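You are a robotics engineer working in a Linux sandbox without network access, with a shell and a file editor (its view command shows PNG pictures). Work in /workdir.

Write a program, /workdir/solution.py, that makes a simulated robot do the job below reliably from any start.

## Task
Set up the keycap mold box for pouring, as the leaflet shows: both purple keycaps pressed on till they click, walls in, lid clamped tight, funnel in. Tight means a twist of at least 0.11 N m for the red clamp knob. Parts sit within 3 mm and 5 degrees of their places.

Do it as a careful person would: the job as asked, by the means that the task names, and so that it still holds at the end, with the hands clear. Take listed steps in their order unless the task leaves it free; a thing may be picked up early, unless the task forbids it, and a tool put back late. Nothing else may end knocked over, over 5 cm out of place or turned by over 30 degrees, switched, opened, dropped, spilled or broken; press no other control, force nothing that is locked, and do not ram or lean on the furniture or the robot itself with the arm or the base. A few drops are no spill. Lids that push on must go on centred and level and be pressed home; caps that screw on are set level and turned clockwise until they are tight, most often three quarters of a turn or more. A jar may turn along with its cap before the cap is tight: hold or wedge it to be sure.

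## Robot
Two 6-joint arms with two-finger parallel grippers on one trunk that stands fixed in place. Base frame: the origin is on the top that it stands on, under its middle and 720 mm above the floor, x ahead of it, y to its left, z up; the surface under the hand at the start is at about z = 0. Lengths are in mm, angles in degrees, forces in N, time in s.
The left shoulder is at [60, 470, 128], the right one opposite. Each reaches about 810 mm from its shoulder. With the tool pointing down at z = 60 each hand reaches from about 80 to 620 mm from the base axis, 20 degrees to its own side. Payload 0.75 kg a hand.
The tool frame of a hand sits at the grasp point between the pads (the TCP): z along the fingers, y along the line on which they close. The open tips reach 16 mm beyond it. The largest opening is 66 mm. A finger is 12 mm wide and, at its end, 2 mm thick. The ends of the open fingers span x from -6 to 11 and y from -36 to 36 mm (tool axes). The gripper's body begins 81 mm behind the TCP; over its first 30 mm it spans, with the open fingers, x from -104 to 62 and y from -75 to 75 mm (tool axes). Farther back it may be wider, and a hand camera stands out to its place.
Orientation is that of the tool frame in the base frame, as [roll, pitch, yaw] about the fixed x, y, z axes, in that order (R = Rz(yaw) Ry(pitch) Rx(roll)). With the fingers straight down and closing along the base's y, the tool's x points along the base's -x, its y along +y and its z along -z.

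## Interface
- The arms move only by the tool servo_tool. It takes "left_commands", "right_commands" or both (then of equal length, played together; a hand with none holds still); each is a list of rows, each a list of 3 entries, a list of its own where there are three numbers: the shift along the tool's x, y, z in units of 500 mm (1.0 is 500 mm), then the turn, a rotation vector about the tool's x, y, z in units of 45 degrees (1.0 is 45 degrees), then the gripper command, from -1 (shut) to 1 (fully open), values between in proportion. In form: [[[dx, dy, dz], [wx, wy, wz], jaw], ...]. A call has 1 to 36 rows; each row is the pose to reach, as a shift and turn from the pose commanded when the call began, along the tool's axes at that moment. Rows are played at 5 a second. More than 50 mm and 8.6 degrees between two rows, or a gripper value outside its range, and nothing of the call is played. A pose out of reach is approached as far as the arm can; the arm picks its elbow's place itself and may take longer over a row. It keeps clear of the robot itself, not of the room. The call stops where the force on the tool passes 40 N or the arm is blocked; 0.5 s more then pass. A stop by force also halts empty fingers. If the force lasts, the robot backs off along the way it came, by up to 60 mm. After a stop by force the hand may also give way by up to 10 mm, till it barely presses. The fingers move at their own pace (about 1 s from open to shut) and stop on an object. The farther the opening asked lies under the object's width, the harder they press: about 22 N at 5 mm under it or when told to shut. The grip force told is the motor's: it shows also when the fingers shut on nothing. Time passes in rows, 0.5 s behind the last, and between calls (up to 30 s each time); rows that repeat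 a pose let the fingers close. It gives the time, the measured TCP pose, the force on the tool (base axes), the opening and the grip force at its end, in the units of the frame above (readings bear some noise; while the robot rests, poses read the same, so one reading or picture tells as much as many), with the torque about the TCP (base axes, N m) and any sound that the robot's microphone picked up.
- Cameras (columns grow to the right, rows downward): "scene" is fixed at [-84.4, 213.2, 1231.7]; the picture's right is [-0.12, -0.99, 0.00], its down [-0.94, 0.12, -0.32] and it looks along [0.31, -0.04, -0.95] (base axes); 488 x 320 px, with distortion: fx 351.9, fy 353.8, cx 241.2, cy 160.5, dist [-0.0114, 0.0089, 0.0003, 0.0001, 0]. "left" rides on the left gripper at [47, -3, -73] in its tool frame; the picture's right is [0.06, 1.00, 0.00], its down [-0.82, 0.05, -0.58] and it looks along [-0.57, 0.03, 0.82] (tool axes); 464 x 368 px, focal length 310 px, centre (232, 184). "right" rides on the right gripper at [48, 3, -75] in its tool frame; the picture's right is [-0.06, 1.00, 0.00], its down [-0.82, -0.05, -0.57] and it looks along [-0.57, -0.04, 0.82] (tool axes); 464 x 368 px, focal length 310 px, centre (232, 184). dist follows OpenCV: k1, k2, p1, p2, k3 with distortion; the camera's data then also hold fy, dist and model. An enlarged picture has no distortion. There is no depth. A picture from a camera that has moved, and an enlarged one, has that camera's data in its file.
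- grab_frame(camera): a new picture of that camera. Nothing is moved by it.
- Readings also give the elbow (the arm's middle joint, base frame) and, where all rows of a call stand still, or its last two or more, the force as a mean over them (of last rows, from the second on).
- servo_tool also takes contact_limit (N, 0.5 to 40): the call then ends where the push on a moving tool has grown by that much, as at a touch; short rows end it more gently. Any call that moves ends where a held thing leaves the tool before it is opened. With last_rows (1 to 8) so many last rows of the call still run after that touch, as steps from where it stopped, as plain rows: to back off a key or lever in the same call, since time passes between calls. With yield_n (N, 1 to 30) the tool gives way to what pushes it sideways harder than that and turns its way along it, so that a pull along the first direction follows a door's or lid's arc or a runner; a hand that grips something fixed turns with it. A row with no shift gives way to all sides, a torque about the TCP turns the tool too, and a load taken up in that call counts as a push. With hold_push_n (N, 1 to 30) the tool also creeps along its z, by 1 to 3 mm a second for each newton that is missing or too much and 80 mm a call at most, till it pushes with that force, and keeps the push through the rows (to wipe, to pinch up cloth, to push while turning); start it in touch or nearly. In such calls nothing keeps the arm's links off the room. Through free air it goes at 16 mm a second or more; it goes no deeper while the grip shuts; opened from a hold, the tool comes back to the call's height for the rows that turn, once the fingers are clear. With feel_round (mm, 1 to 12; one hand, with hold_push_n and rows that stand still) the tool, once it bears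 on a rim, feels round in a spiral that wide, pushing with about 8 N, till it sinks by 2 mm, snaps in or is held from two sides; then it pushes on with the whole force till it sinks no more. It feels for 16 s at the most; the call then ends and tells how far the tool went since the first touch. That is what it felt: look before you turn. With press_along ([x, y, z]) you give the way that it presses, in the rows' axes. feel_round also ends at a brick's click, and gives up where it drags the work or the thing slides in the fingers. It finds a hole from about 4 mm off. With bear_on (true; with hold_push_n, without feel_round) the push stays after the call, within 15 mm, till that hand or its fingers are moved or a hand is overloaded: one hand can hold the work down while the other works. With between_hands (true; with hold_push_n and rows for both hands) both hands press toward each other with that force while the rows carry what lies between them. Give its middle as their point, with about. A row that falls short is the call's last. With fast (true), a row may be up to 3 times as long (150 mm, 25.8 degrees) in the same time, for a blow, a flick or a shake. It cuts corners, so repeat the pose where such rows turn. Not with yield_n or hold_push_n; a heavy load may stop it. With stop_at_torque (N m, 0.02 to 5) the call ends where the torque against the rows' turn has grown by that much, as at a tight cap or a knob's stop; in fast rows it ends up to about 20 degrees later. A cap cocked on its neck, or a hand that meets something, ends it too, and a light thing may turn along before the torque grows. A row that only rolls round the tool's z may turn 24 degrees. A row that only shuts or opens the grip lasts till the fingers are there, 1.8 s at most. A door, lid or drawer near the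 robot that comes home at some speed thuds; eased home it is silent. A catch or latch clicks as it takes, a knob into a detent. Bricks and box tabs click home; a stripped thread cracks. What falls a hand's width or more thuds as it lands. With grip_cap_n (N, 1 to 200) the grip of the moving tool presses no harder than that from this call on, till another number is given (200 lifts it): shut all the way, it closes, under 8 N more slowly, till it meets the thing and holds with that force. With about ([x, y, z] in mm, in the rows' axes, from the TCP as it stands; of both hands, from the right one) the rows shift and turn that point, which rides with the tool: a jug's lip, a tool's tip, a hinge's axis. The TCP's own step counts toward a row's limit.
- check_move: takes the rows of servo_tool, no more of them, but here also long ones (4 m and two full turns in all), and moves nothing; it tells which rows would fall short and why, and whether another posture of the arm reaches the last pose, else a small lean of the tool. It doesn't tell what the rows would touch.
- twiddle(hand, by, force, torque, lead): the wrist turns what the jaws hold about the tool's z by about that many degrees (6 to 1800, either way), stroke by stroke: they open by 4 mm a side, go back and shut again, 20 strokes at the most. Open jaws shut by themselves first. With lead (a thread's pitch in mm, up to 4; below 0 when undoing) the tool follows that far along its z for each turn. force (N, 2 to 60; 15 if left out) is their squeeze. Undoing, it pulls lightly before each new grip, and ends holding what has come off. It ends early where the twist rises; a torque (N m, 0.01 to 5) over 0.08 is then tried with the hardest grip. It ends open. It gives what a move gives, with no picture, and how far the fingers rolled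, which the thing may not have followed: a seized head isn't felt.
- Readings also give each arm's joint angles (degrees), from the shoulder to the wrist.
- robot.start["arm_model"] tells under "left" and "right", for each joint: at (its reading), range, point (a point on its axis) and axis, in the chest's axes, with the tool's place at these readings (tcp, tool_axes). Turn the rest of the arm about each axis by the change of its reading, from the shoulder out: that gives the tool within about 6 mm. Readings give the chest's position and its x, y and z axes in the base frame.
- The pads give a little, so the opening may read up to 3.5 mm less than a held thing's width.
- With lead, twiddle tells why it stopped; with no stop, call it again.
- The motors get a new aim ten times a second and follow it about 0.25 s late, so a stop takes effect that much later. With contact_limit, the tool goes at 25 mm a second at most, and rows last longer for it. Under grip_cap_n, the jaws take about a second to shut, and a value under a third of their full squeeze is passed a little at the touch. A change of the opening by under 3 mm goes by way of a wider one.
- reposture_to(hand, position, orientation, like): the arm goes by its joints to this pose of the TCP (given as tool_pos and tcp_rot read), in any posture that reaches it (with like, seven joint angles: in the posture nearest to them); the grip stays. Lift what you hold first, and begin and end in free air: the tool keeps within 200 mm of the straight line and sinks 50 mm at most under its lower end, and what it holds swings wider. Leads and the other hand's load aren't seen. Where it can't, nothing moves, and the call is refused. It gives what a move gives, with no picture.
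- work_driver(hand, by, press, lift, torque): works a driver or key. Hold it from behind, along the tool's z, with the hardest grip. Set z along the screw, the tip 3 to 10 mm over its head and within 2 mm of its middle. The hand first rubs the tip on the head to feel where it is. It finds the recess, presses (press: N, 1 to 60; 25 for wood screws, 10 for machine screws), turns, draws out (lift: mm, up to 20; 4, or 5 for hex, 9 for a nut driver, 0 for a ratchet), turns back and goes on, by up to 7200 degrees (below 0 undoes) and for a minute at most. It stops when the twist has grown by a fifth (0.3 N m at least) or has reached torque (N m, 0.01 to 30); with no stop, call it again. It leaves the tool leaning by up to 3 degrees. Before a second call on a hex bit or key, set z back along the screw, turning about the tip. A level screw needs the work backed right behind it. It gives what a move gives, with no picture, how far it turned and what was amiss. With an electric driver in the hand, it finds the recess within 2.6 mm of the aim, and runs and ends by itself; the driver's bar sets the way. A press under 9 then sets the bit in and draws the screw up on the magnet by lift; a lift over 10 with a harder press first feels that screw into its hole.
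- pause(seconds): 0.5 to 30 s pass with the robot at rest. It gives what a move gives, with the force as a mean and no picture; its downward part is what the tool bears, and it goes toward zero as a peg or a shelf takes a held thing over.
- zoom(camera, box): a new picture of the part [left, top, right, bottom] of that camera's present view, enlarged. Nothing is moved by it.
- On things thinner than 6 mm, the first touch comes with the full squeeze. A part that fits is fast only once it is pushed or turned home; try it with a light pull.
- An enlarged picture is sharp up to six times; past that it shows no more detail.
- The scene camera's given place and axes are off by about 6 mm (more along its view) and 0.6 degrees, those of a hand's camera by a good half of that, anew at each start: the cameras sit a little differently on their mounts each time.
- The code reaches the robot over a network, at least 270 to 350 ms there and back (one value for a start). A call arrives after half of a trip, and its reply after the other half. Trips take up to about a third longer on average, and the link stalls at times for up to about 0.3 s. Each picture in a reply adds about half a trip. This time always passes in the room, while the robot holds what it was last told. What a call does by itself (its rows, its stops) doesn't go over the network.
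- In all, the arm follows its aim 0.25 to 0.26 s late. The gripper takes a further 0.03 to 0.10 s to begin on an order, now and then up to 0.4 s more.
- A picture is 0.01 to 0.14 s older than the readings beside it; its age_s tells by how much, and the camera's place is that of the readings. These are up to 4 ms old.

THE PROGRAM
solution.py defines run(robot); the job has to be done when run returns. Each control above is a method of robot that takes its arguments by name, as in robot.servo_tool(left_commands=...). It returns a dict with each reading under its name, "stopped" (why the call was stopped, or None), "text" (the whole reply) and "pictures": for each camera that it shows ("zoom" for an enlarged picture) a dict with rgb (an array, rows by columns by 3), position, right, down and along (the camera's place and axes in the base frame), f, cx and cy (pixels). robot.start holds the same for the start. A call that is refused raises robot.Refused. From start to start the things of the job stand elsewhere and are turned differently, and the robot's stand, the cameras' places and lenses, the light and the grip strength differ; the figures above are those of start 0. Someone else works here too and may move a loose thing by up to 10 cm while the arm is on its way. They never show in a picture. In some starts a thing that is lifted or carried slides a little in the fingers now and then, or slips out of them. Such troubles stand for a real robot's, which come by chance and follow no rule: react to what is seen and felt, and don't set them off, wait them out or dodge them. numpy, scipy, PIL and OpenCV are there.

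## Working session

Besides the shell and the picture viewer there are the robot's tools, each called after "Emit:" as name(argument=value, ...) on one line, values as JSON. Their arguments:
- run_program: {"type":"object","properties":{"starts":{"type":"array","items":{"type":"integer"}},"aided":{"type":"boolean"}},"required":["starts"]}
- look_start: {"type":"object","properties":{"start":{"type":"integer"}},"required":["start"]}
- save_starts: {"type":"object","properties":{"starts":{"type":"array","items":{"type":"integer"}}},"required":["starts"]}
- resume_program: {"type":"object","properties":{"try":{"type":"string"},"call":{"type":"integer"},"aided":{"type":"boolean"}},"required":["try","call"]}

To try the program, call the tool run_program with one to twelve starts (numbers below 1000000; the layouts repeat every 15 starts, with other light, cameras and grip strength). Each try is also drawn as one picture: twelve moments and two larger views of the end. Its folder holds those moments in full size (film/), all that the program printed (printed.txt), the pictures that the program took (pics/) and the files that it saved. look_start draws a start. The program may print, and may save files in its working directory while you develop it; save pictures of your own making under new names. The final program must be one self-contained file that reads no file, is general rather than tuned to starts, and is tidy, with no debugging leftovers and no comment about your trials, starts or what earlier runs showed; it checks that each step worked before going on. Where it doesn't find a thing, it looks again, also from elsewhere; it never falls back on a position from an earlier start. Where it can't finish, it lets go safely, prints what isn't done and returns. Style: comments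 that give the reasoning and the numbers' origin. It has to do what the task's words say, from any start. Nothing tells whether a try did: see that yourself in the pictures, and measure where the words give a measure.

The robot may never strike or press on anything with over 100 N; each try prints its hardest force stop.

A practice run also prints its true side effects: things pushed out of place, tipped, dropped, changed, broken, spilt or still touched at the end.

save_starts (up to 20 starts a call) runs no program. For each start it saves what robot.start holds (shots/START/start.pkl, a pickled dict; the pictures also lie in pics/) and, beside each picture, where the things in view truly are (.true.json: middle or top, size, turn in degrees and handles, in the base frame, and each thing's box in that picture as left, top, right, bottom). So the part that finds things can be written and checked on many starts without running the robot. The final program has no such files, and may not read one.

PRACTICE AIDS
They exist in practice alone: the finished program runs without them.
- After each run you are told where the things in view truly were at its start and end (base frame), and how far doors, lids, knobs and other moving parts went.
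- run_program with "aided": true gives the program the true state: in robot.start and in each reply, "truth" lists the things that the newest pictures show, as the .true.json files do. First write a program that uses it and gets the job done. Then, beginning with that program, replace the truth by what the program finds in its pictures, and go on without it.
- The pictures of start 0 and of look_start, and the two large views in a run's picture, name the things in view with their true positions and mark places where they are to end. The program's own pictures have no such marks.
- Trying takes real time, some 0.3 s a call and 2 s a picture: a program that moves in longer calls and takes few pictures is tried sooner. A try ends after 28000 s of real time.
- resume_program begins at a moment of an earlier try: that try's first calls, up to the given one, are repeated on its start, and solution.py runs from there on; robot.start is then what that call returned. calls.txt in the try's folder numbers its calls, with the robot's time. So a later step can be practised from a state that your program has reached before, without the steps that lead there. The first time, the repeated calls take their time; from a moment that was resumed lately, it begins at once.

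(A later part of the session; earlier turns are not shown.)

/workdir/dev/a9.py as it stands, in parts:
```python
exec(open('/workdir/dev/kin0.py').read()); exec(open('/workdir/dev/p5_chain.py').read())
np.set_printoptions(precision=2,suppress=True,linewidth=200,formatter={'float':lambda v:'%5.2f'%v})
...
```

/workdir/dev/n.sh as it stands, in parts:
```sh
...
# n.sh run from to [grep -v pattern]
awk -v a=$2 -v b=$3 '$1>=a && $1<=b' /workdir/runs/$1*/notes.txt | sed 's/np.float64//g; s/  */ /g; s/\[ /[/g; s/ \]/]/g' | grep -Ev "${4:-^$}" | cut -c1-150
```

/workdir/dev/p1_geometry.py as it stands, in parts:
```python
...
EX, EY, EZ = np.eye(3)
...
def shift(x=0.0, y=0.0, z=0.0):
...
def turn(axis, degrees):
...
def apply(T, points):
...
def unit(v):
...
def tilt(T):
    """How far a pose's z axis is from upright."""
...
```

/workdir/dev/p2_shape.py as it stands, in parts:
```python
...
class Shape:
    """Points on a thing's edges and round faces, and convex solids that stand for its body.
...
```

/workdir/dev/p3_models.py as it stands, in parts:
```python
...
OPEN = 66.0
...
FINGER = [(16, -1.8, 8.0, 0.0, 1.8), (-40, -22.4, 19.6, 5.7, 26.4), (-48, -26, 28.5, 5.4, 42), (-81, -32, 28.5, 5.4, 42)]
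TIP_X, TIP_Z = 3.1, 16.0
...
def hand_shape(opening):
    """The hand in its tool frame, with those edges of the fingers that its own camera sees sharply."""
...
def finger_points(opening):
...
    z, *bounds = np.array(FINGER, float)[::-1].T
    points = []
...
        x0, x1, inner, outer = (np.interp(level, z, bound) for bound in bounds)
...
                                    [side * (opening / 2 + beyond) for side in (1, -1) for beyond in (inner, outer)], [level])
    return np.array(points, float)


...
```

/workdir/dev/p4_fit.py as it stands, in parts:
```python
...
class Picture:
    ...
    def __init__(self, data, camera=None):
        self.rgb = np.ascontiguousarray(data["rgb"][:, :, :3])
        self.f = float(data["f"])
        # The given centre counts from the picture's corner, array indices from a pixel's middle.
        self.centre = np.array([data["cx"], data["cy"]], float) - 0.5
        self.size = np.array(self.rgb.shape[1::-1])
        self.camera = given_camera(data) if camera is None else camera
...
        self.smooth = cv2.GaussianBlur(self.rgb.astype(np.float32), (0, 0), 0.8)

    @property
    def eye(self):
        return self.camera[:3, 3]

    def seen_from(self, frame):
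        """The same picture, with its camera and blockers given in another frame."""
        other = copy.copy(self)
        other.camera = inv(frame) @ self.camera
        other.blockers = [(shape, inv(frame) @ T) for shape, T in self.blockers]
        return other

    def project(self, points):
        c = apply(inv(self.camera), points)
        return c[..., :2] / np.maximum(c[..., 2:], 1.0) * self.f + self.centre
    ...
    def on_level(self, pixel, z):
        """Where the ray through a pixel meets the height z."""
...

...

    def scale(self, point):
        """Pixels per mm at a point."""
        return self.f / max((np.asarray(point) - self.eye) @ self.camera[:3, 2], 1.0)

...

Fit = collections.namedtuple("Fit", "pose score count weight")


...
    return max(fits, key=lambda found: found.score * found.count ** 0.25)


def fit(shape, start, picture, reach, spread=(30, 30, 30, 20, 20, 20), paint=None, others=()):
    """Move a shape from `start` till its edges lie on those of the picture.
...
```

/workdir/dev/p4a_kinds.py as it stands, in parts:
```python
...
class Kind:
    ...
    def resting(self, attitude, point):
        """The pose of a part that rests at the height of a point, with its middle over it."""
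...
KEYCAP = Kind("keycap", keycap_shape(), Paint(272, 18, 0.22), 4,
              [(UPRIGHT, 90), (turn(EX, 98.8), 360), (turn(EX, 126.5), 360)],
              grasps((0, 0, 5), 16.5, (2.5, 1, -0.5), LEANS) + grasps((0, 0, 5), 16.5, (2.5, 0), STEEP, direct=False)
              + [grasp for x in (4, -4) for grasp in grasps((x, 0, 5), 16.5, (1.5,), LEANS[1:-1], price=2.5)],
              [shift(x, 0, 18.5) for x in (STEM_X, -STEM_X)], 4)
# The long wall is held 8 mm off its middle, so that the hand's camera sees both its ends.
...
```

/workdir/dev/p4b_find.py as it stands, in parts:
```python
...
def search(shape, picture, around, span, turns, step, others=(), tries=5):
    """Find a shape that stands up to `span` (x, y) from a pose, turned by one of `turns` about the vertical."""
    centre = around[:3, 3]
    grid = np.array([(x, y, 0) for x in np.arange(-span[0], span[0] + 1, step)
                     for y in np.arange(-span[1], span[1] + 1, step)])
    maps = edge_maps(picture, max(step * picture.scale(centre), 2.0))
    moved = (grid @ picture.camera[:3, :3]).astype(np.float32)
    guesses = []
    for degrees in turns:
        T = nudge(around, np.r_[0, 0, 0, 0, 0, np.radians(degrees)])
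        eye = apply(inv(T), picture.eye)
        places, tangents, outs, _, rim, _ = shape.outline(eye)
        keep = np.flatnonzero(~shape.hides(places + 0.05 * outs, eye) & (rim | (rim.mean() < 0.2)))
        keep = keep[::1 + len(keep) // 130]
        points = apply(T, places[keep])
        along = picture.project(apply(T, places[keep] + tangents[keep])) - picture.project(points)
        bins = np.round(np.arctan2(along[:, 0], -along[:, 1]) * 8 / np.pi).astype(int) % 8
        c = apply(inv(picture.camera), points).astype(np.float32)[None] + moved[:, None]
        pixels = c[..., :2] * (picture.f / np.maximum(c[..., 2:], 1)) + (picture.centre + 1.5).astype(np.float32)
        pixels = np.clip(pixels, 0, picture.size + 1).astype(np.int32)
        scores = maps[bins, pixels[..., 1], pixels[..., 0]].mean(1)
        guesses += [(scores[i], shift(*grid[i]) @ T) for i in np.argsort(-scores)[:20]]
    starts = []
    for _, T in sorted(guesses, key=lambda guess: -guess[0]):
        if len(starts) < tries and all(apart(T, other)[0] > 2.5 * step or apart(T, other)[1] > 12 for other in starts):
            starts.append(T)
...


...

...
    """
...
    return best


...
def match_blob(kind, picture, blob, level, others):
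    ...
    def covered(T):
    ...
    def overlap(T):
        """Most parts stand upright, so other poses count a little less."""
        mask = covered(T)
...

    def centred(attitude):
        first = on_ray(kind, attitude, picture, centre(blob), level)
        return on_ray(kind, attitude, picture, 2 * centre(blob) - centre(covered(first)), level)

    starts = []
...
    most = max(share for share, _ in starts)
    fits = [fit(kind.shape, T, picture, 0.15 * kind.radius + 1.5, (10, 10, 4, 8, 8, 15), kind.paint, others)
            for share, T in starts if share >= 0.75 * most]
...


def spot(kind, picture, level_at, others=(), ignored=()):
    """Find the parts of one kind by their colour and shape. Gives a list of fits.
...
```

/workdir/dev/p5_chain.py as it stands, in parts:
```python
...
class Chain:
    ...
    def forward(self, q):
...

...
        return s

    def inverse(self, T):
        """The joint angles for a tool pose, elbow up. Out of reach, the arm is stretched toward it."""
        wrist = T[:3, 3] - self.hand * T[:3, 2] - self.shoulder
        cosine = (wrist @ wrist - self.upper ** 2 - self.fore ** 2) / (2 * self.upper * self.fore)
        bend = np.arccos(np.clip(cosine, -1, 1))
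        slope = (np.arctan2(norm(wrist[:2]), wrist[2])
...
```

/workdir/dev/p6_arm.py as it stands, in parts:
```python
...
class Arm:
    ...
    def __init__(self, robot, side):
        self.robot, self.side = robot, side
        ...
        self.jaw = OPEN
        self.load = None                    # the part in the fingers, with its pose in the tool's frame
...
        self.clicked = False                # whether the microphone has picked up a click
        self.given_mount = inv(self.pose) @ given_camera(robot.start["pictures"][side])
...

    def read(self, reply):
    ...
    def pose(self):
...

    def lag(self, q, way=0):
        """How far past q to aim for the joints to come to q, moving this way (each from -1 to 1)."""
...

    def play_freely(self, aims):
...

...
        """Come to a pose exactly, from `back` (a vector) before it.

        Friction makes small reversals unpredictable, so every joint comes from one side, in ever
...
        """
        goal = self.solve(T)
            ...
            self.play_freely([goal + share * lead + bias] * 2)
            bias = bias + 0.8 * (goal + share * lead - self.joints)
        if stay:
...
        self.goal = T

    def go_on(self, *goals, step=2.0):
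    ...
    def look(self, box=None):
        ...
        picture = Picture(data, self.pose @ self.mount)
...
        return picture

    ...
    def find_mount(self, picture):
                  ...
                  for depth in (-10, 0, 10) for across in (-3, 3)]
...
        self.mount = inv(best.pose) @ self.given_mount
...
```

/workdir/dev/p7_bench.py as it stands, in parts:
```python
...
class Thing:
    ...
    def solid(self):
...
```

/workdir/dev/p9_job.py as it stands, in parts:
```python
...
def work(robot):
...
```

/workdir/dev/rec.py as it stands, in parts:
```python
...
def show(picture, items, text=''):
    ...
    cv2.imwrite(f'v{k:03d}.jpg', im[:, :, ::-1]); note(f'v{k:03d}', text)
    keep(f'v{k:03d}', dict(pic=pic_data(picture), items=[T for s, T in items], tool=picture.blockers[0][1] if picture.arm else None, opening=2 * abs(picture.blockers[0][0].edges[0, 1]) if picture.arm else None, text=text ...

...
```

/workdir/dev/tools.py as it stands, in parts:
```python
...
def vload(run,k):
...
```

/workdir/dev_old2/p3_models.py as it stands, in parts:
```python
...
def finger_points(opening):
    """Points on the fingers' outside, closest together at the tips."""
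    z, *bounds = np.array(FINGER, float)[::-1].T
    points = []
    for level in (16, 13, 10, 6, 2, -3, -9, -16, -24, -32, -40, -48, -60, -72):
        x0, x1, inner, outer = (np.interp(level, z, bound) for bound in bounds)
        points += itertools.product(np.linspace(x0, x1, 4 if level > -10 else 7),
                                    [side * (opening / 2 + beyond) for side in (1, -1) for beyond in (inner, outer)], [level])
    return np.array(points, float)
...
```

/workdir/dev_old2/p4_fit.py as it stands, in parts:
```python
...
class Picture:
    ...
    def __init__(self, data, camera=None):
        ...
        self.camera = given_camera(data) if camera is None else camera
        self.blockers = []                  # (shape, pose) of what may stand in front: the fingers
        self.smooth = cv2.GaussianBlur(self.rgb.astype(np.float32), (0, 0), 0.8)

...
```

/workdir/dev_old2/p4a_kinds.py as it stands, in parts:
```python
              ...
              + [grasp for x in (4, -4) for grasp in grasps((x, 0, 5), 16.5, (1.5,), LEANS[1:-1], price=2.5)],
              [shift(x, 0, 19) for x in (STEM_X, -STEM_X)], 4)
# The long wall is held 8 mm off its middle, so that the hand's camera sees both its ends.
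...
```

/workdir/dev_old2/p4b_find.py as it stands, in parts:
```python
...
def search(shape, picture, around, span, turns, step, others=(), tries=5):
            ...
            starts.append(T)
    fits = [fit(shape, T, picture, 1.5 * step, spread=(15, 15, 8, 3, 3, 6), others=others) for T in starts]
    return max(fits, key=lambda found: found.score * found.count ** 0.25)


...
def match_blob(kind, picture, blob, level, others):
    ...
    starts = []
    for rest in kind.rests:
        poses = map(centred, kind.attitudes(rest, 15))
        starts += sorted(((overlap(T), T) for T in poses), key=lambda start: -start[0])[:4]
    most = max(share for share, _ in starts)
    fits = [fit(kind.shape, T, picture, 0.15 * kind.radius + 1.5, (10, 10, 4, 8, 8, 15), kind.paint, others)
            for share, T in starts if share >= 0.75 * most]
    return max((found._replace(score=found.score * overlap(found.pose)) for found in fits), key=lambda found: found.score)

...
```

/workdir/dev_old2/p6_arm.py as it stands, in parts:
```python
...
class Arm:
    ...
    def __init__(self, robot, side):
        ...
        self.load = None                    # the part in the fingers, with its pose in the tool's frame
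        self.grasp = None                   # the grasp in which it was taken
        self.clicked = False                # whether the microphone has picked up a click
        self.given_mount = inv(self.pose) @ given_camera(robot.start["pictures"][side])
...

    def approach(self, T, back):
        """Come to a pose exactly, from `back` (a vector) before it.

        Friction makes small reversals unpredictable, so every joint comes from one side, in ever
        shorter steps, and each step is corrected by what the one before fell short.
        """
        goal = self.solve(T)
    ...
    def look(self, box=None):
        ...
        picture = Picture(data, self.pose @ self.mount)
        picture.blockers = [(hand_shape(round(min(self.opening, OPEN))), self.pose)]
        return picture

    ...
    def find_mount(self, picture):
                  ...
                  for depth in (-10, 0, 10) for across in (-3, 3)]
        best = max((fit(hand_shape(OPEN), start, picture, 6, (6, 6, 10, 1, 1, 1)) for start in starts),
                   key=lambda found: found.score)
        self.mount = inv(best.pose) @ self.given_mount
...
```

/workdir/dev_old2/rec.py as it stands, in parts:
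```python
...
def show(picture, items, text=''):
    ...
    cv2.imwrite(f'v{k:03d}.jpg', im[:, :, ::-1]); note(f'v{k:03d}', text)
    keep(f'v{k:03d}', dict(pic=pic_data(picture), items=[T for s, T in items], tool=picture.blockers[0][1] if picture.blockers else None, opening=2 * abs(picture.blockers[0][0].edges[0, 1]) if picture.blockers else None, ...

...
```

```bash
cd /workdir/dev; mkdir -p ../dev_old2 && cp p[0-9]*.py rec.py ../dev_old2/; python3 - <<'E'
import re
def sub(f,old,new,count=1):
    s=open(f).read(); assert old in s,(f,old[:60]); open(f,'w').write(s.replace(old,new,count))

# ---- p3: finger points along the edges, closely spaced
sub('p3_models.py','''    """Points on the fingers' outside, closest together at the tips."""
    z, *bounds = np.array(FINGER, float)[::-1].T
    points = []
    for level in (16, 13, 10, 6, 2, -3, -9, -16, -24, -32, -40, -48, -60, -72):
        x0, x1, inner, outer = (np.interp(level, z, bound) for bound in bounds)
        points += itertools.product(np.linspace(x0, x1, 4 if level > -10 else 7),
''','''    """Points along the fingers' edges, closest together at the tips."""
    z, *bounds = np.array(FINGER, float)[::-1].T
    points = []
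    for level in [*range(16, -24, -2), *range(-24, -81, -4)]:
        x0, x1, inner, outer = (np.interp(level, z, bound) for bound in bounds)
        points += itertools.product(np.linspace(x0, x1, 5 if level == TIP_Z else 2),
''')

# ---- p4: picture knows the arm that took it; merit of a fit
sub('p4_fit.py','''        self.blockers = []                  # (shape, pose) of what may stand in front: the fingers
''','''        self.arm = None                     # the arm whose camera took it
        self.blockers = []                  # (shape, pose) of the robot's parts that may stand in front
''')
sub('p4_fit.py','''    def scale(self, point):''','''    def slide(self, T, z):
        """A pose shifted along the line of sight, which the picture hardly tells, to the height z."""
        return pose(T[:3, :3], self.on_level(self.project(T[:3, 3]), z))

    def scale(self, point):''')
sub('p4_fit.py','''Fit = collections.namedtuple("Fit", "pose score count weight")

''','''Fit = collections.namedtuple("Fit", "pose score count weight")


def best_of(fits):
    """The best fit. Of two that score alike, the one that explains more edges is the likelier."""
    return max(fits, key=lambda found: found.score * found.count ** 0.25)

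''')

# ---- p4b
sub('p4b_find.py','''    fits = [fit(shape, T, picture, 1.5 * step, spread=(15, 15, 8, 3, 3, 6), others=others) for T in starts]
    return max(fits, key=lambda found: found.score * found.count ** 0.25)
''','''    return best_of(fit(shape, T, picture, 1.5 * step, spread=(15, 15, 8, 3, 3, 6), others=others) for T in starts)


def track(shape, T, picture, others=()):
    """Find the mold or the lid near a pose, or as far from it as someone may have moved it.

    Slid along its length, either still scores up to 0.7 by its long edges, so only a high score ends the search.
    """
    best = fit(shape, T, picture, 7, (8, 8, 8, 5, 5, 6), others=others)
    for enough, span, turns, step in ((0.9, 30, range(-12, 13, 4), 3), (0.75, 130, range(-90, 90, 5), 5)):
        if best.score < enough:
            best = best_of([best, search(shape, picture, T, (span, span), turns, step, others)])
    return best
''')
sub('p4b_find.py','''    for rest in kind.rests:
        poses = map(centred, kind.attitudes(rest, 15))
        starts += sorted(((overlap(T), T) for T in poses), key=lambda start: -start[0])[:4]
''','''    resting = [kind.attitudes(rest, 15) for rest in kind.rests]
    leaning = [attitude @ turn(axis, 22) for attitude in resting[0] for axis in (EX, -EX, EY, -EY)]     # on the board's edge
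    for attitudes in resting + [leaning]:
        starts += sorted(((overlap(T), T) for T in map(centred, attitudes)), key=lambda start: -start[0])[:4]
''')
sub('p4b_find.py','''    return max((found._replace(score=found.score * overlap(found.pose)) for found in fits), key=lambda found: found.score)''',
'''    return best_of(found._replace(score=found.score * overlap(found.pose)) for found in fits)''')
sub('p4b_find.py','''        """Most parts stand upright, so other poses count a little less."""
        mask = covered(T)
        return (mask & blob).sum() / (mask | blob).sum() * (1.0 if tilt(T) < 35 else 0.9)''',
'''        """Most parts stand upright, so other poses count a little less."""
        mask = covered(T)
        return (mask & blob).sum() / (mask | blob).sum() * np.interp(tilt(T), (8, 50), (1.0, 0.9))''')

# ---- p4a
sub('p4a_kinds.py','[shift(x, 0, 19) for x','[shift(x, 0, 18.5) for x')

# ---- p5: the arm's bulk
sub('p5_chain.py','''    def inverse(self, T):''','''    def bulk(self, q):
        """A rough shape round the upper arm, the forearm and the hand."""
        T, s = self.forward(q), Shape()
        elbow = self.shoulder + apply(turn(EZ, -q[0]) @ turn(EY, q[1] + self.kink), self.upper * EZ)
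        points = [self.shoulder, elbow, T[:3, 3] - self.hand * T[:3, 2], T[:3, 3]]
        ball = unit([way for way in itertools.product((-1, 0, 1), repeat=3) if any(way)])
        for a, b, radius in zip(points, points[1:], (55, 65, 90)):
            s.solid(np.vstack([a + radius * ball, b + radius * ball]))
        return s

    def inverse(self, T):''')

# ---- p6
sub('p6_arm.py','''    def approach(self, T, back):
        """Come to a pose exactly, from `back` (a vector) before it.

        Friction makes small reversals unpredictable, so every joint comes from one side, in ever
        shorter steps, and each step is corrected by what the one before fell short.
        """''','''    def approach(self, T, back, stay=False):
        """Come to a pose exactly, from `back` (a vector) before it.

        Friction makes small reversals unpredictable, so every joint comes from one side, in ever
        shorter steps, and each step is corrected by what the one before fell short. If the hand is to
        stay there, the pull against friction is then taken off, or it would creep on as the fingers work.
        """''')
sub('p6_arm.py','''            bias = bias + 0.8 * (goal + share * lead - self.joints)
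        self.goal = T
''','''            bias = bias + 0.8 * (goal + share * lead - self.joints)
        if stay:
            self.play_freely([self.aim + self.lag(goal) - self.lag(goal, -side)])
        self.goal = T
''')
sub('p6_arm.py','''        picture.blockers = [(hand_shape(round(min(self.opening, OPEN))), self.pose)]
''','''        picture.arm, picture.blockers = self, [(hand_shape(round(min(self.opening, OPEN))), self.pose)]
''')
sub('p6_arm.py','''    def lag(self, q, way=0):''','''    @property
    def push(self):
        """The force (N) with which the hand presses down, with the joints' friction."""
        return self.reply[self.side + "_wrist_force"][2]

    def lag(self, q, way=0):''')
sub('p6_arm.py','''        self.grasp = None                   # the grasp in which it was taken
''','''        self.grasp = self.source = None     # the grasp in which it was taken, and its pose before that
''')
sub('p6_arm.py','''        best = max((fit(hand_shape(OPEN), start, picture, 6, (6, 6, 10, 1, 1, 1)) for start in starts),
                   key=lambda found: found.score)''','''        best = best_of(fit(hand_shape(OPEN), start, picture, 6, (6, 6, 10, 1, 1, 1)) for start in starts)''')
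sub('rec.py',"tool=picture.blockers[0][1] if picture.blockers else None, opening=2 * abs(picture.blockers[0][0].edges[0, 1]) if picture.blockers else None",
"tool=picture.blockers[0][1] if picture.arm else None, opening=2 * abs(picture.blockers[0][0].edges[0, 1]) if picture.arm else None")
E
cat > a4.py <<'E'
exec(open('/workdir/dev/lib.py').read())
import time
for run,ks in (('017_start5',(1,2,3,4,7,10,11,13)),('017_start1',(14,15,17,18,19)),('017_start12',(1,2,3))):
  for k in ks:
    p,d=vload(run,k); t=time.time(); r=spot(KEYCAP,p,lambda px:3.5)
    print(run,k,[(round(f.score,2),f.count,round(tilt(f.pose)),np.round(f.pose[:3,3]).tolist()) for f in r],round(time.time()-t,1))
E
OMP_NUM_THREADS=1 python3 a4.py | sed 's/np.float64//g'
```

```text
017_start5 1 [((0.75), 349, 30, [183.0, 450.0, 4.0]), ((0.78), 313, 2, [189.0, 508.0, 2.0])] 1.8
017_start5 2 [((0.83), 365, 20, [184.0, 451.0, 3.0]), ((0.76), 317, 1, [188.0, 508.0, 1.0])] 1.8
017_start5 3 [((0.83), 176, 3, [188.0, 508.0, 3.0]), ((0.68), 307, 27, [182.0, 450.0, 6.0])] 1.3
017_start5 4 [((0.7), 345, 28, [184.0, 449.0, 4.0]), ((0.76), 311, 14, [188.0, 508.0, -1.0])] 1.4
017_start5 7 [((0.67), 345, 28, [183.0, 450.0, 5.0]), ((0.73), 290, 1, [188.0, 508.0, 4.0])] 1.7
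017_start5 10 [((0.69), 345, 29, [184.0, 450.0, 5.0]), ((0.74), 290, 1, [189.0, 508.0, 4.0])] 1.8
017_start5 11 [((0.86), 313, 31, [184.0, 450.0, 7.0])] 1.8
017_start5 13 [((0.84), 308, 28, [183.0, 450.0, 7.0])] 1.4
017_start1 14 [((0.06), 287, 4, [74.0, 247.0, 5.0])] 1.3
017_start1 15 [((0.65), 141, 17, [152.0, 1.0, 4.0]), ((0.04), 359, 8, [228.0, 1.0, 4.0])] 1.3
017_start1 17 [((0.79), 241, 11, [150.0, 0.0, 18.0]), ((0.29), 176, 133, [193.0, -3.0, 17.0])] 2.2
017_start1 18 [((0.79), 241, 11, [150.0, 0.0, 18.0]), ((0.29), 176, 133, [193.0, -3.0, 17.0])] 1.9
017_start1 19 [((0.79), 202, 22, [151.0, 1.0, 16.0]), ((0.28), 137, 131, [195.0, -3.0, 15.0])] 1.8
017_start12 1 [((0.76), 345, 2, [305.0, -28.0, 7.0])] 0.7
017_start12 2 [((0.75), 352, 1, [306.0, -26.0, 8.0]), ((0.65), 186, 6, [346.0, 137.0, 8.0])] 1.1
017_start12 3 [((0.76), 310, 3, [307.0, -34.0, 7.0]), ((0.16), 239, 5, [417.0, -372.0, 2.0])] 1.4
```

```bash
cd /workdir/dev && ls -la && wc -l p*.py rec.py && cat p7_bench.py
```

```text
total 580
drwxr-xr-x 2 agent agent   4096 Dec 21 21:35 .
drwxr-xr-x 9 agent agent   4096 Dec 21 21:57 ..
-rw-r--r-- 1 agent agent    390 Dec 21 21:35 a1.py
-rw-r--r-- 1 agent agent    678 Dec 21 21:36 a2.py
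-rw-r--r-- 1 agent agent 243134 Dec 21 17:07 a3.pkl
-rw-r--r-- 1 agent agent    739 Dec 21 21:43 a3.py
-rw-r--r-- 1 agent agent   1585 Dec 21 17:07 a3b.py
-rw-r--r-- 1 agent agent   1921 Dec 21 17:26 a3c.py
-rw-r--r-- 1 agent agent    377 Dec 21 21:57 a4.py
-rw-r--r-- 1 agent agent    558 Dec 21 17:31 a5.py
-rw-r--r-- 1 agent agent   1337 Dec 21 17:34 a6.py
-rw-r--r-- 1 agent agent   1525 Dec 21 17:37 a7.py
-rw-r--r-- 1 agent agent    850 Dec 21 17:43 a8.py
-rw-r--r-- 1 agent agent    956 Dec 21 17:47 a9.py
-rw-r--r-- 1 agent agent   2712 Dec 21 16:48 ba0.py
-rwxr-xr-x 1 agent agent    416 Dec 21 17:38 build.sh
-rw-r--r-- 1 agent agent    920 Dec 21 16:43 exp1.py
-rw-r--r-- 1 agent agent    957 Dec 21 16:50 exp2.py
-rw-r--r-- 1 agent agent   2087 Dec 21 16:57 exp3.py
-rw-r--r-- 1 agent agent   2153 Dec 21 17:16 exp4.py
-rw-r--r-- 1 agent agent   2075 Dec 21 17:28 exp5.py
-rw-r--r-- 1 agent agent   2471 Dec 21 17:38 exp6.py
-rw-r--r-- 1 agent agent   1195 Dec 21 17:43 exp7.py
-rw-r--r-- 1 agent agent   3660 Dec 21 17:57 exp8.py
-rw-r--r-- 1 agent agent   2525 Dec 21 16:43 exp_common.py
-rw-r--r-- 1 agent agent   1772 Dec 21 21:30 k1.py
-rw-r--r-- 1 agent agent   1131 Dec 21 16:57 kin0.py
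-rw-r--r-- 1 agent agent    369 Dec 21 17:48 lib.py
-rw-r--r-- 1 agent agent   6399 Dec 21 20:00 mock.py
-rw-r--r-- 1 agent agent   6966 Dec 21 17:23 mounts.pkl
-rwxr-xr-x 1 agent agent    207 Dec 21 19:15 n.sh
-rw-r--r-- 1 agent agent    219 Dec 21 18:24 p0_head.py
-rw-r--r-- 1 agent agent   2629 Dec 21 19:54 p1_geometry.py
-rw-r--r-- 1 agent agent   8109 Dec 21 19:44 p2_shape.py
-rw-r--r-- 1 agent agent   7581 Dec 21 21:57 p3_models.py
-rw-r--r-- 1 agent agent  10260 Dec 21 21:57 p4_fit.py
-rw-r--r-- 1 agent agent   5101 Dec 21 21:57 p4a_kinds.py
-rw-r--r-- 1 agent agent   7385 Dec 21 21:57 p4b_find.py
-rw-r--r-- 1 agent agent   2695 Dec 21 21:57 p5_chain.py
-rw-r--r-- 1 agent agent   9482 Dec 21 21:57 p6_arm.py
-rw-r--r-- 1 agent agent  20295 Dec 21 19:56 p7_bench.py
-rw-r--r-- 1 agent agent   7897 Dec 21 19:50 p8_job.py
-rw-r--r-- 1 agent agent  22800 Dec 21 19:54 p9_job.py
-rw-r--r-- 1 agent agent   3614 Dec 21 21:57 rec.py
-rw-r--r-- 1 agent agent    585 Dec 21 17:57 sheet.py
-rw-r--r-- 1 agent agent    674 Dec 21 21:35 st.py
-rw-r--r-- 1 agent agent    229 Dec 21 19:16 t1.py
-rw-r--r-- 1 agent agent    979 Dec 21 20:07 t10.py
-rw-r--r-- 1 agent agent    852 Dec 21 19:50 t2.py
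-rw-r--r-- 1 agent agent    580 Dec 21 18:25 t3.py
-rw-r--r-- 1 agent agent   2993 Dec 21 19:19 t4.py
-rw-r--r-- 1 agent agent   1771 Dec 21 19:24 t5.py
-rw-r--r-- 1 agent agent   1804 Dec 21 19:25 t6.py
-rw-r--r-- 1 agent agent    524 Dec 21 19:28 t7.py
-rw-r--r-- 1 agent agent    943 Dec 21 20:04 t8.py
-rw-r--r-- 1 agent agent    488 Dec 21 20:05 t9.py
-rw-r--r-- 1 agent agent   2032 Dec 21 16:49 t_base.py
-rw-r--r-- 1 agent agent   1379 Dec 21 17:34 t_base2.py
-rw-r--r-- 1 agent agent   1781 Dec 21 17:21 t_fing.py
-rw-r--r-- 1 agent agent   3306 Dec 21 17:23 t_fing2.py
-rw-r--r-- 1 agent agent   2876 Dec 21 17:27 t_parts.py
-rw-r--r-- 1 agent agent   2570 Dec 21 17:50 t_survey.py
-rw-r--r-- 1 agent agent   4911 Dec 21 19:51 tools.py
-rw-r--r-- 1 agent agent    658 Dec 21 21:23 z1.py
-rw-r--r-- 1 agent agent    680 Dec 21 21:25 z2.py
    10 p0_head.py
    97 p1_geometry.py
   149 p2_shape.py
   163 p3_models.py
   194 p4_fit.py
    87 p4a_kinds.py
   126 p4b_find.py
    46 p5_chain.py
   181 p6_arm.py
   353 p7_bench.py
   146 p8_job.py
   459 p9_job.py
    56 rec.py
  2067 total
# ======================================================================================
# The bench: what stands where, and moving the arms clear of it
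# ======================================================================================

WORK_AREA = np.array([[-20, -420], [600, 640]])     # the table top between the arms, as far as they reach
CLEAR_HEIGHT = 90.0                                 # above the studs and above everything that lies about


class Thing:
    """Something on the bench or in the fingers. Its anchor is its pose when that was best known."""

    def __init__(self, shape, T, kind=None, score=1.0):
        self.shape, self.pose, self.anchor, self.kind, self.score = shape, T, T, kind, score

    @property
    def solid(self):
        return self.shape, self.pose

    @property
    def middle(self):
        return apply(self.pose, self.kind.middle if self.kind else (0, 0, 20))

    @property
    def corners(self):
        return apply(self.pose, self.shape.corners)


def in_work_area(point):
    return bool(np.all((point[:2] > WORK_AREA[0]) & (point[:2] < WORK_AREA[1])))


def far_apart(features, first, count):
    """The indices of up to `count` rows that differ as much as they can, beginning with a given one."""
    chosen = [int(first)]
    while len(chosen) < min(count, len(features)):
        chosen.append(int(np.argmax(np.linalg.norm(features[:, None] - features[chosen], axis=2).min(1))))
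    return chosen


def scene_picture(robot):
    """The scene camera's view of the work area, put together from tiles enlarged three times."""
    whole = robot.grab_frame(camera="scene")["pictures"]["scene"]
    coarse = Picture(whole)
    outline = coarse.project([(x, y, z) for x in WORK_AREA[:, 0] for y in WORK_AREA[:, 1] for z in (0, 100)]
                             + [(520, 500, 270)])
    low, high = np.clip([outline.min(0), outline.max(0)], 0, coarse.size - 1).astype(int)
    tile, size = coarse.size / 3, tuple(int(n) for n in 3 * (high - low))
    centre = 3 * (np.array([whole["cx"], whole["cy"]]) - low)
    plain = cv2.resize(coarse.rgb[low[1]:high[1], low[0]:high[0]], size).astype(np.float32)
    canvas = plain.copy()
    counts = np.ceil((high - low) / tile - 0.05).astype(int)
    for corner in itertools.product(*(np.linspace(low[a], max(high[a] - tile[a], low[a]), counts[a]) for a in (0, 1))):
        corner = np.minimum(corner, coarse.size - tile)
        part = robot.zoom(camera="scene", box=np.r_[corner, corner + tile].tolist())["pictures"]["zoom"]
        ratio = 3 * whole["f"] / part["f"]
        warp = np.c_[ratio * np.eye(2), centre - 0.5 - ratio * (np.array([part["cx"], part["cy"]]) - 0.5)]
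        image = cv2.warpAffine(part["rgb"][:, :, :3], warp, size, flags=cv2.INTER_CUBIC, borderMode=cv2.BORDER_REPLICATE)
        covered = cv2.dilate(cv2.warpAffine(np.ones(part["rgb"].shape[:2], np.uint8), warp, size), np.ones((7, 7))) > 0
        # Each tile has its own exposure; the plain picture gives a common one.
        canvas[covered] = image[covered] * np.median((plain[covered].sum(1) + 1) / (image[covered].sum(1) + 1.0))
    return Picture(dict(whole, rgb=np.clip(canvas, 0, 255).astype(np.uint8), f=3 * whole["f"], cx=centre[0], cy=centre[1]))


class Bench:
    def __init__(self, robot):
        self.robot = robot
        self.arms = [Arm(robot, side) for side in ("left", "right")]
        self.trunk = Thing(trunk_shape(), np.eye(4))
        self.leaflet = self.board = self.mold = None        # the mold is the base with all that is on it
        self.loose = []
        self.fitted = []                    # (kind, place) of the parts on the mold
        self.mirages = []                   # the parts that the scene camera showed and a hand's did not
        self.scene_error = np.eye(4)

    # ---------------------------------------------------------------- room to move

    def things(self, without=None):
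        return [thing for thing in [self.trunk, self.leaflet, self.board, self.mold] + self.loose
                if thing is not None and thing is not without]

    def clearance(self, T, opening, without=None, load=None):
        """How far (up to 40 mm) the hand at a pose, with what it carries, is from everything."""
        near = apply(T, finger_points(round(opening)))
        if load is not None:
            near = np.vstack([near, apply(T, load.corners)])
        body = apply(T, BODY_POINTS)
        gap = min(near[:, 2].min(), body[:, 2].min() - 2, 40)
        for thing in self.things(without):
            back = inv(thing.pose)
            # The body's points are 15 mm apart, and the leaflet's place is known only roughly.
            spare = 15 if thing is self.leaflet else 0
            gap = min(gap, thing.shape.distance(apply(back, near), 40 + spare) - spare,
                      thing.shape.distance(apply(back, body), 46 + spare) - 6 - spare)
        return gap

    def inside_board(self, points):
        """How far points are inside the board's outline; below zero they are over the table."""
        return np.min(BOARD_HALF - np.abs(apply(inv(self.board.pose), points)[..., :2]), axis=-1)

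    def ground(self, point):
        """The height of what lies under a point: the table, the board or the mold."""
        heights = np.arange(0, 75, 0.5)
        column = apply(inv(self.mold.pose), np.c_[np.tile(point[:2], (len(heights), 1)), heights])
        return max((heights * (self.mold.shape.gaps(column) < 0.2)).max(), BOARD_TOP * (self.inside_board(point) > 0))

    def on_rails(self, thing):
        return thing.kind is LID and norm(apply(inv(self.board.pose), thing.middle)[:2] - RAILS) < 30

    def height(self, thing):
        """How far a thing seems to float above the table or the board."""
        corners = thing.corners
        points = np.vstack([a + (corners - a) * share for a in corners[:8] for share in np.linspace(0.1, 1, 10)])
        return (points[:, 2] - BOARD_TOP * (self.inside_board(points) > 0)).min() - thing.shape.corners[:, 2].min()

    def travel(self, arm, T):
        """Bring the hand to a pose above the things, lifting the arm on the way as far as it needs."""
        start, goal = arm.joints, arm.solve(T)
        count = int(np.ceil(max(np.abs(goal - start).max() / 7, apart(arm.pose, T)[0] / 36, 1)))
        best = None
        for lift in (0, 4, 8, 14, 22, 32):
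            raised = np.array([0, -lift, 0, 0, lift * (max(start[4], goal[4]) + lift < 120), 0])
            steps = int(np.ceil(lift / 4))
            path = [*np.linspace(start, start + raised, steps + 1), *np.linspace(start + raised, goal + raised, count + 1)[1:],
                    *np.linspace(goal + raised, goal, steps + 1)[1:]]
            poses = [arm.chain.forward(q + arm.offsets) for q in path]
            gaps = [min(self.clearance(P, arm.jaw, load=arm.load), P[2, 3] - 60) for P in poses]
            margin = min(gaps) - min(gaps[0] - 2, gaps[-1] - 2, 20)
            if best is None or margin > best[0]:
                best = margin, path
            if margin > 0:
                break
        if best[0] < 0: note("tight travel", best[0])
        arm.follow(best[1][1:])
        if apart(arm.pose, T)[0] > 25:
            raise Trouble(f"the {arm.side} arm didn't get where it was sent")

    def park(self, arm):
        """Draw the arm in over its own side, out of the other's way and of the scene camera's view."""
        out = np.sign(arm.chain.shoulder[1])
        T = shift(*arm.chain.shoulder[:2], 300) @ turn(EZ, 55 * out) @ shift(x=190) @ turn(EY, 180)
        if apart(arm.pose, T)[0] > 30:
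            self.travel(arm, T)

    def use(self, arm):
        """Make room for an arm by parking the other."""
        for other in self.arms:
            if other is not arm:
                self.park(other)

    def viewpoints(self, arm, target, distance):
        """Poses, clear of everything, in which the hand's camera has a point just above the fingertips."""
        sight = arm.mount[:3, :3] @ arm.frame.ray((arm.frame.centre[0], 95))
        poses = []
        for yaw, (pitch, roll) in itertools.product(range(0, 360, 30), ((0, 0), (-22, 12), (-22, -12), (18, 0), (-35, 0))):
            T = turn(EZ, yaw) @ turn(EY, 180 + pitch) @ turn(EX, roll)
            T = shift(*(target - apply(T, arm.mount[:3, 3] + distance * sight))) @ T
            if arm.room(T) > 2 and T[2, 3] > CLEAR_HEIGHT + TIP_Z and self.clearance(T, OPEN, load=arm.load) > 25:
                poses.append(T)
        return poses

    # ---------------------------------------------------------------- looking

    def overview(self):
        """The scene camera's picture, with both arms out of the way."""
        for arm in self.arms:
            self.park(arm)
        picture = scene_picture(self.robot)
        picture.camera = self.scene_error @ picture.camera
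        return picture

    def views(self, point, count, distance=215):
        """Pictures of a point from up to `count` sides, the steepest first, by the arm that gets round it best."""
        arm, poses = max(((arm, self.viewpoints(arm, point, distance)) for arm in self.arms),
                         key=lambda choice: len(choice[1]))
        eyes = np.array([(T @ arm.mount)[:3, 3] for T in poses])
        for index in far_apart(eyes, eyes[:, 2].argmax(), count) if poses else ():
            self.use(arm)
            arm.jaw = OPEN if arm.load is None else 0
            self.travel(arm, poses[index])
            yield arm.look()

    def survey(self):
        """Find what the scene camera shows. Its place is only roughly known, so all is 20 mm off at worst."""
        def seek(shape, *where):
            found = search(shape, picture, *where)
            return Thing(shape, found.pose, score=found.score)

        picture = self.overview()
        facing = turn(EZ, -90)      # the leaflet and the board stand so that the robot can read them
        self.leaflet = seek(leaflet_shape(), shift(520, 450, 0) @ facing, (130, 230), range(-24, 25, 3), 8)
        self.board = seek(board_shape(), shift(290, 100, 0) @ facing, (130, 230), range(-18, 19, 2), 8)
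        self.board.pose = flat(self.board.pose)
        self.mold = seek(base_shape(), shift(240, 80, 5), (220, 280), range(0, 180, 6), 6)
        self.loose = []
        for kind in KINDS:
            self.notice(kind, picture)
        note("survey", [round(t.score, 2) for t in self.things()[1:4]], [(t.kind.name, round(t.score, 2), round(tilt(t.pose))) for t in self.loose])
        show(picture, [t.solid for t in self.things()[1:]], "scene")

    def notice(self, kind, picture):
        """Enter the loose parts of one kind that a picture shows, and return them."""
        def level_at(pixel):
            for level in self.mold.pose[2, 3] + np.array([LID_TOP, LID_LEVEL, PLATE_TOP]):
                if abs(self.ground(picture.on_level(pixel, level + 5)) - level) < 4.5:
                    return level
            return BOARD_TOP / 2

        close = bool(picture.blockers)      # whether it is a hand's picture
        if kind is LID:     # it is as white as the table, so only its edges tell
            around = shift(*picture.on_level(picture.size / 2, 12)) if close else shift(280, 60, 12)
            fits = [search(kind.shape, picture, around, (130, 130) if close else (220, 360), range(0, 180, 5), 6)]
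            least = 0.55 if close else 0.45
        else:
            # The leaflet has pictures of the parts, and parts that are in their places are not loose.
            ignored = [(kind.shape, self.mold.pose @ place) for other, place in self.fitted if other is kind]
            fits = spot(kind, picture, level_at, [self.mold.solid], ignored + [self.leaflet.solid])
            least = 0.25 if close else 0.12
        seen = [Thing(kind.shape, found.pose, kind, found.score) for found in fits if found.score > least]
        seen = [new for new in seen if in_work_area(new.middle)
                and (close or all(old.kind is not kind or norm(old.middle - new.middle) > 20 for old in self.mirages))]
        self.loose = [old for old in self.loose if old.kind is not kind
                      or all(norm(old.middle - new.middle) > 28 for new in seen)] + seen
        return seen

    def settle(self, thing, picture, reach):
        """Refine a loose part's pose. A picture tells depth and tilt poorly, so resting on something is preferred."""
        def refined(start, spread):
            return fit(kind.shape, start, picture, reach, spread, kind.paint, [self.mold.solid])

        kind = thing.kind
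        free = refined(thing.pose, (6, 6, 6, 12, 12, 12))
        middle = apply(free.pose, kind.middle)
        pixel, choices = picture.project(middle), [(free.score - 0.1, free)]
        note("  free", round(free.score, 2), free.count, d6(free.pose, thing.pose), "tilt", tilt(free.pose), "z", free.pose[2, 3])
        levels = {self.ground(middle)} | ({0, BOARD_TOP} if abs(self.inside_board(middle)) < 30 else set())
        for level in [RAIL_TOP] if self.on_rails(thing) else levels:
            found = refined(on_ray(kind, kind.levelled(free.pose), picture, pixel, level), (6, 6, 0.4, 0.2, 0.2, 8))
            choices.append((found.score, found))
            note("  level", level, round(found.score, 2), d6(found.pose, thing.pose), "z", found.pose[2, 3])
        gap = self.height(Thing(kind.shape, free.pose))
        if abs(gap) < 9:        # it may lean on the board's edge
            start = shift(*(picture.on_level(pixel, middle[2] - gap) - middle)) @ free.pose
            found = refined(start, (6, 6, 0.4, 6, 6, 8))
            choices.append((found.score - 0.07, found))
            note("  leaning", round(found.score, 2), d6(found.pose, thing.pose), "tilt", tilt(found.pose))
        best = max(choices, key=lambda choice: choice[0])[1]
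        thing.pose, thing.score = best.pose, best.score

    def locate(self, thing, picture, span, others=()):
        """Fit the mold or the lid anew in a hand's picture, searching up to `span` mm round its place.

        Tells whether it was found.
        """
        # Pushed about, it keeps its height and tilt, which one picture tells poorly.
        level = swing(thing.pose[:3, 2], thing.anchor[:3, 2]) @ thing.pose
        start = pose(level[:3, :3], (*thing.pose[:2, 3], thing.anchor[2, 3]))
        best = kept = fit(thing.shape, start, picture, 4, (4, 4, 1, 0.4, 0.4, 2), others=others)
        free = fit(thing.shape, start, picture, 8, (10, 10, 8, 4, 4, 8), others=others)
        for reach, turns, step in ((30, range(-12, 13, 4), 3), (130, range(-90, 90, 5), 5)):
            if max(kept.score, free.score) < 0.62 and reach <= span:
                other = search(thing.shape, picture, start, (reach, reach), turns, step, others)
                free = max(free, other, key=lambda found: found.score * found.count ** 0.25)
        doubt = np.degrees(np.sqrt(np.linalg.inv(free.weight).diagonal()[3:].max()))
        if free.score > kept.score + 0.08 and doubt < 0.6:
            best = free
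        note("  located", round(kept.score, 2), kept.count, d6(kept.pose, thing.pose), "free", round(free.score, 2), round(doubt, 2), d6(free.pose, thing.pose) if best is free else "")
        show(picture, [(thing.shape, best.pose), *others], f"located {best.score:.2f}")
        if best.score < 0.55:
            return False
        if apart(best.pose, thing.anchor)[0] > 10 and best is free:
            thing.anchor = best.pose
        thing.pose = best.pose
        return True

    def seek_mold(self):
        """Find the mold anew after it has been moved. The smallest turn keeps its two ends apart."""
        found = search(self.mold.shape, self.overview(), self.mold.anchor, (170, 170), range(-90, 90, 6), 6)
        note("mold sought", round(found.score, 2), d6(found.pose, self.mold.pose))
        self.mold.pose = found.pose
        if not any(self.locate(self.mold, picture, 130) for picture in self.views(self.mold.middle, 3)):
            raise Trouble("the mold is not to be seen")

    # ---------------------------------------------------------------- calibrating

    def calibrate(self, arm, gauges):
        """Find the offsets of an arm's joints from pictures of one thing, taken in very different postures.

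        Gives the thing that was used, and the shift that its place got.
        """
        self.use(arm)
        distance, thing, poses = max(((distance, thing, self.viewpoints(arm, thing.middle, distance))
                                      for distance in (215, 290) for thing in gauges),
                                     key=lambda choice: min(len(choice[2]), 24))
        if len(poses) < 4:
            raise Trouble(f"the {arm.side} arm reaches nothing to be calibrated on")
        joints = np.array([arm.solve(T) for T in poses]) * [1, 1, 1, 2, 2, 0.5]
        chosen = far_apart(joints, np.argmin(np.abs(joints[:, 3]) + np.abs(joints[:, 5])), 6)
        views, before, misfit = [], thing.pose, np.inf
        for index in chosen[:1] + sorted(chosen[1:], key=lambda i: joints[i, 5]):
            self.travel(arm, poses[index])
            picture = arm.look_at(thing.corners, 70 if len(views) < 2 else 12)
            found = fit(thing.shape, thing.pose, picture, 7, (8, 8, 8, 6, 6, 6))
            for reach, turns, step in ((30, range(-12, 13, 4), 3), (130, range(-90, 90, 5), 5)):
                if found.score < 0.62:
                    other = search(thing.shape, picture, thing.pose, (reach, reach), turns, step)
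                    found = max(found, other, key=lambda one: one.score)
            found = fit(thing.shape, found.pose, picture, 2)
            note("  view", round(found.score, 2), found.count, d6(found.pose, thing.pose))
            if found.score > 0.55:
                # No picture is trusted to better than 0.3 mm and 0.2 degrees.
                spread = np.linalg.inv(found.weight) + np.diag(np.r_[[0.3] * 3, np.radians([0.2] * 3)] ** 2)
                views.append((arm.joints, inv(arm.pose) @ found.pose, np.linalg.cholesky(np.linalg.inv(spread)).T))
                thing.pose = found.pose
                misfit = self.solve_offsets(arm, thing, views)
        note("calibrated", arm.side, distance, thing is self.mold, len(poses), len(views), misfit, arm.offsets, thing.pose[:3, 3], tilt(thing.pose))
        if len(views) < 4 or misfit > 3:
            arm.offsets = np.zeros(6)
            raise Trouble(f"the {arm.side} arm's pictures don't agree")
        thing.anchor = thing.pose
        return thing, shift(*(thing.pose - before)[:2, 3])

    def solve_offsets(self, arm, thing, views):
        """The offsets with which all views show the thing at one place, resting where it should."""
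        usual = np.array([0.5, 0.6, 0.6, 1.0, 1.0, 3.0])      # degrees, from the task's 2 to 6 at the fingers
        guess = thing.pose
        level = RAIL_TOP if self.on_rails(thing) else guess[2, 3] - self.height(thing)

        def misses(x):
            T = nudge(guess, x[6:])
            parts = [root @ difference(arm.chain.forward(q + x[:6]) @ seen, T) for q, seen, root in views]
            return np.concatenate(parts + [x[:6] / usual, [(T[2, 3] - level) / 0.7]])

        result = least_squares(misses, np.r_[arm.offsets, np.zeros(6)], x_scale=[1] * 9 + [0.01] * 3)
        arm.offsets, thing.pose = result.x[:6], nudge(guess, result.x[6:])
        return float(np.sqrt(np.mean(result.fun ** 2)))

    def get_ready(self):
        """Calibrate the cameras and the arms, and find the things."""
        left, right = self.arms
        for arm in self.arms:
            # The black fingers don't show against something dark; the arm is then moved to bare table.
            if not arm.find_mount(arm.look()):
                note("mount doubtful", arm.side)
                self.park(arm)
                arm.find_mount(arm.look())
        self.survey()
        gauge, error = self.calibrate(right, [self.mold] + [thing for thing in self.loose if thing.kind is LID])
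        # The shift of that one thing tells the scene camera's error for all, unless it has been moved.
        if norm(error[:3, 3]) < 28:
            self.scene_error = error @ self.scene_error
            for thing in self.things(gauge)[1:]:
                thing.pose = error @ thing.pose
        self.calibrate(left, [self.mold])
```

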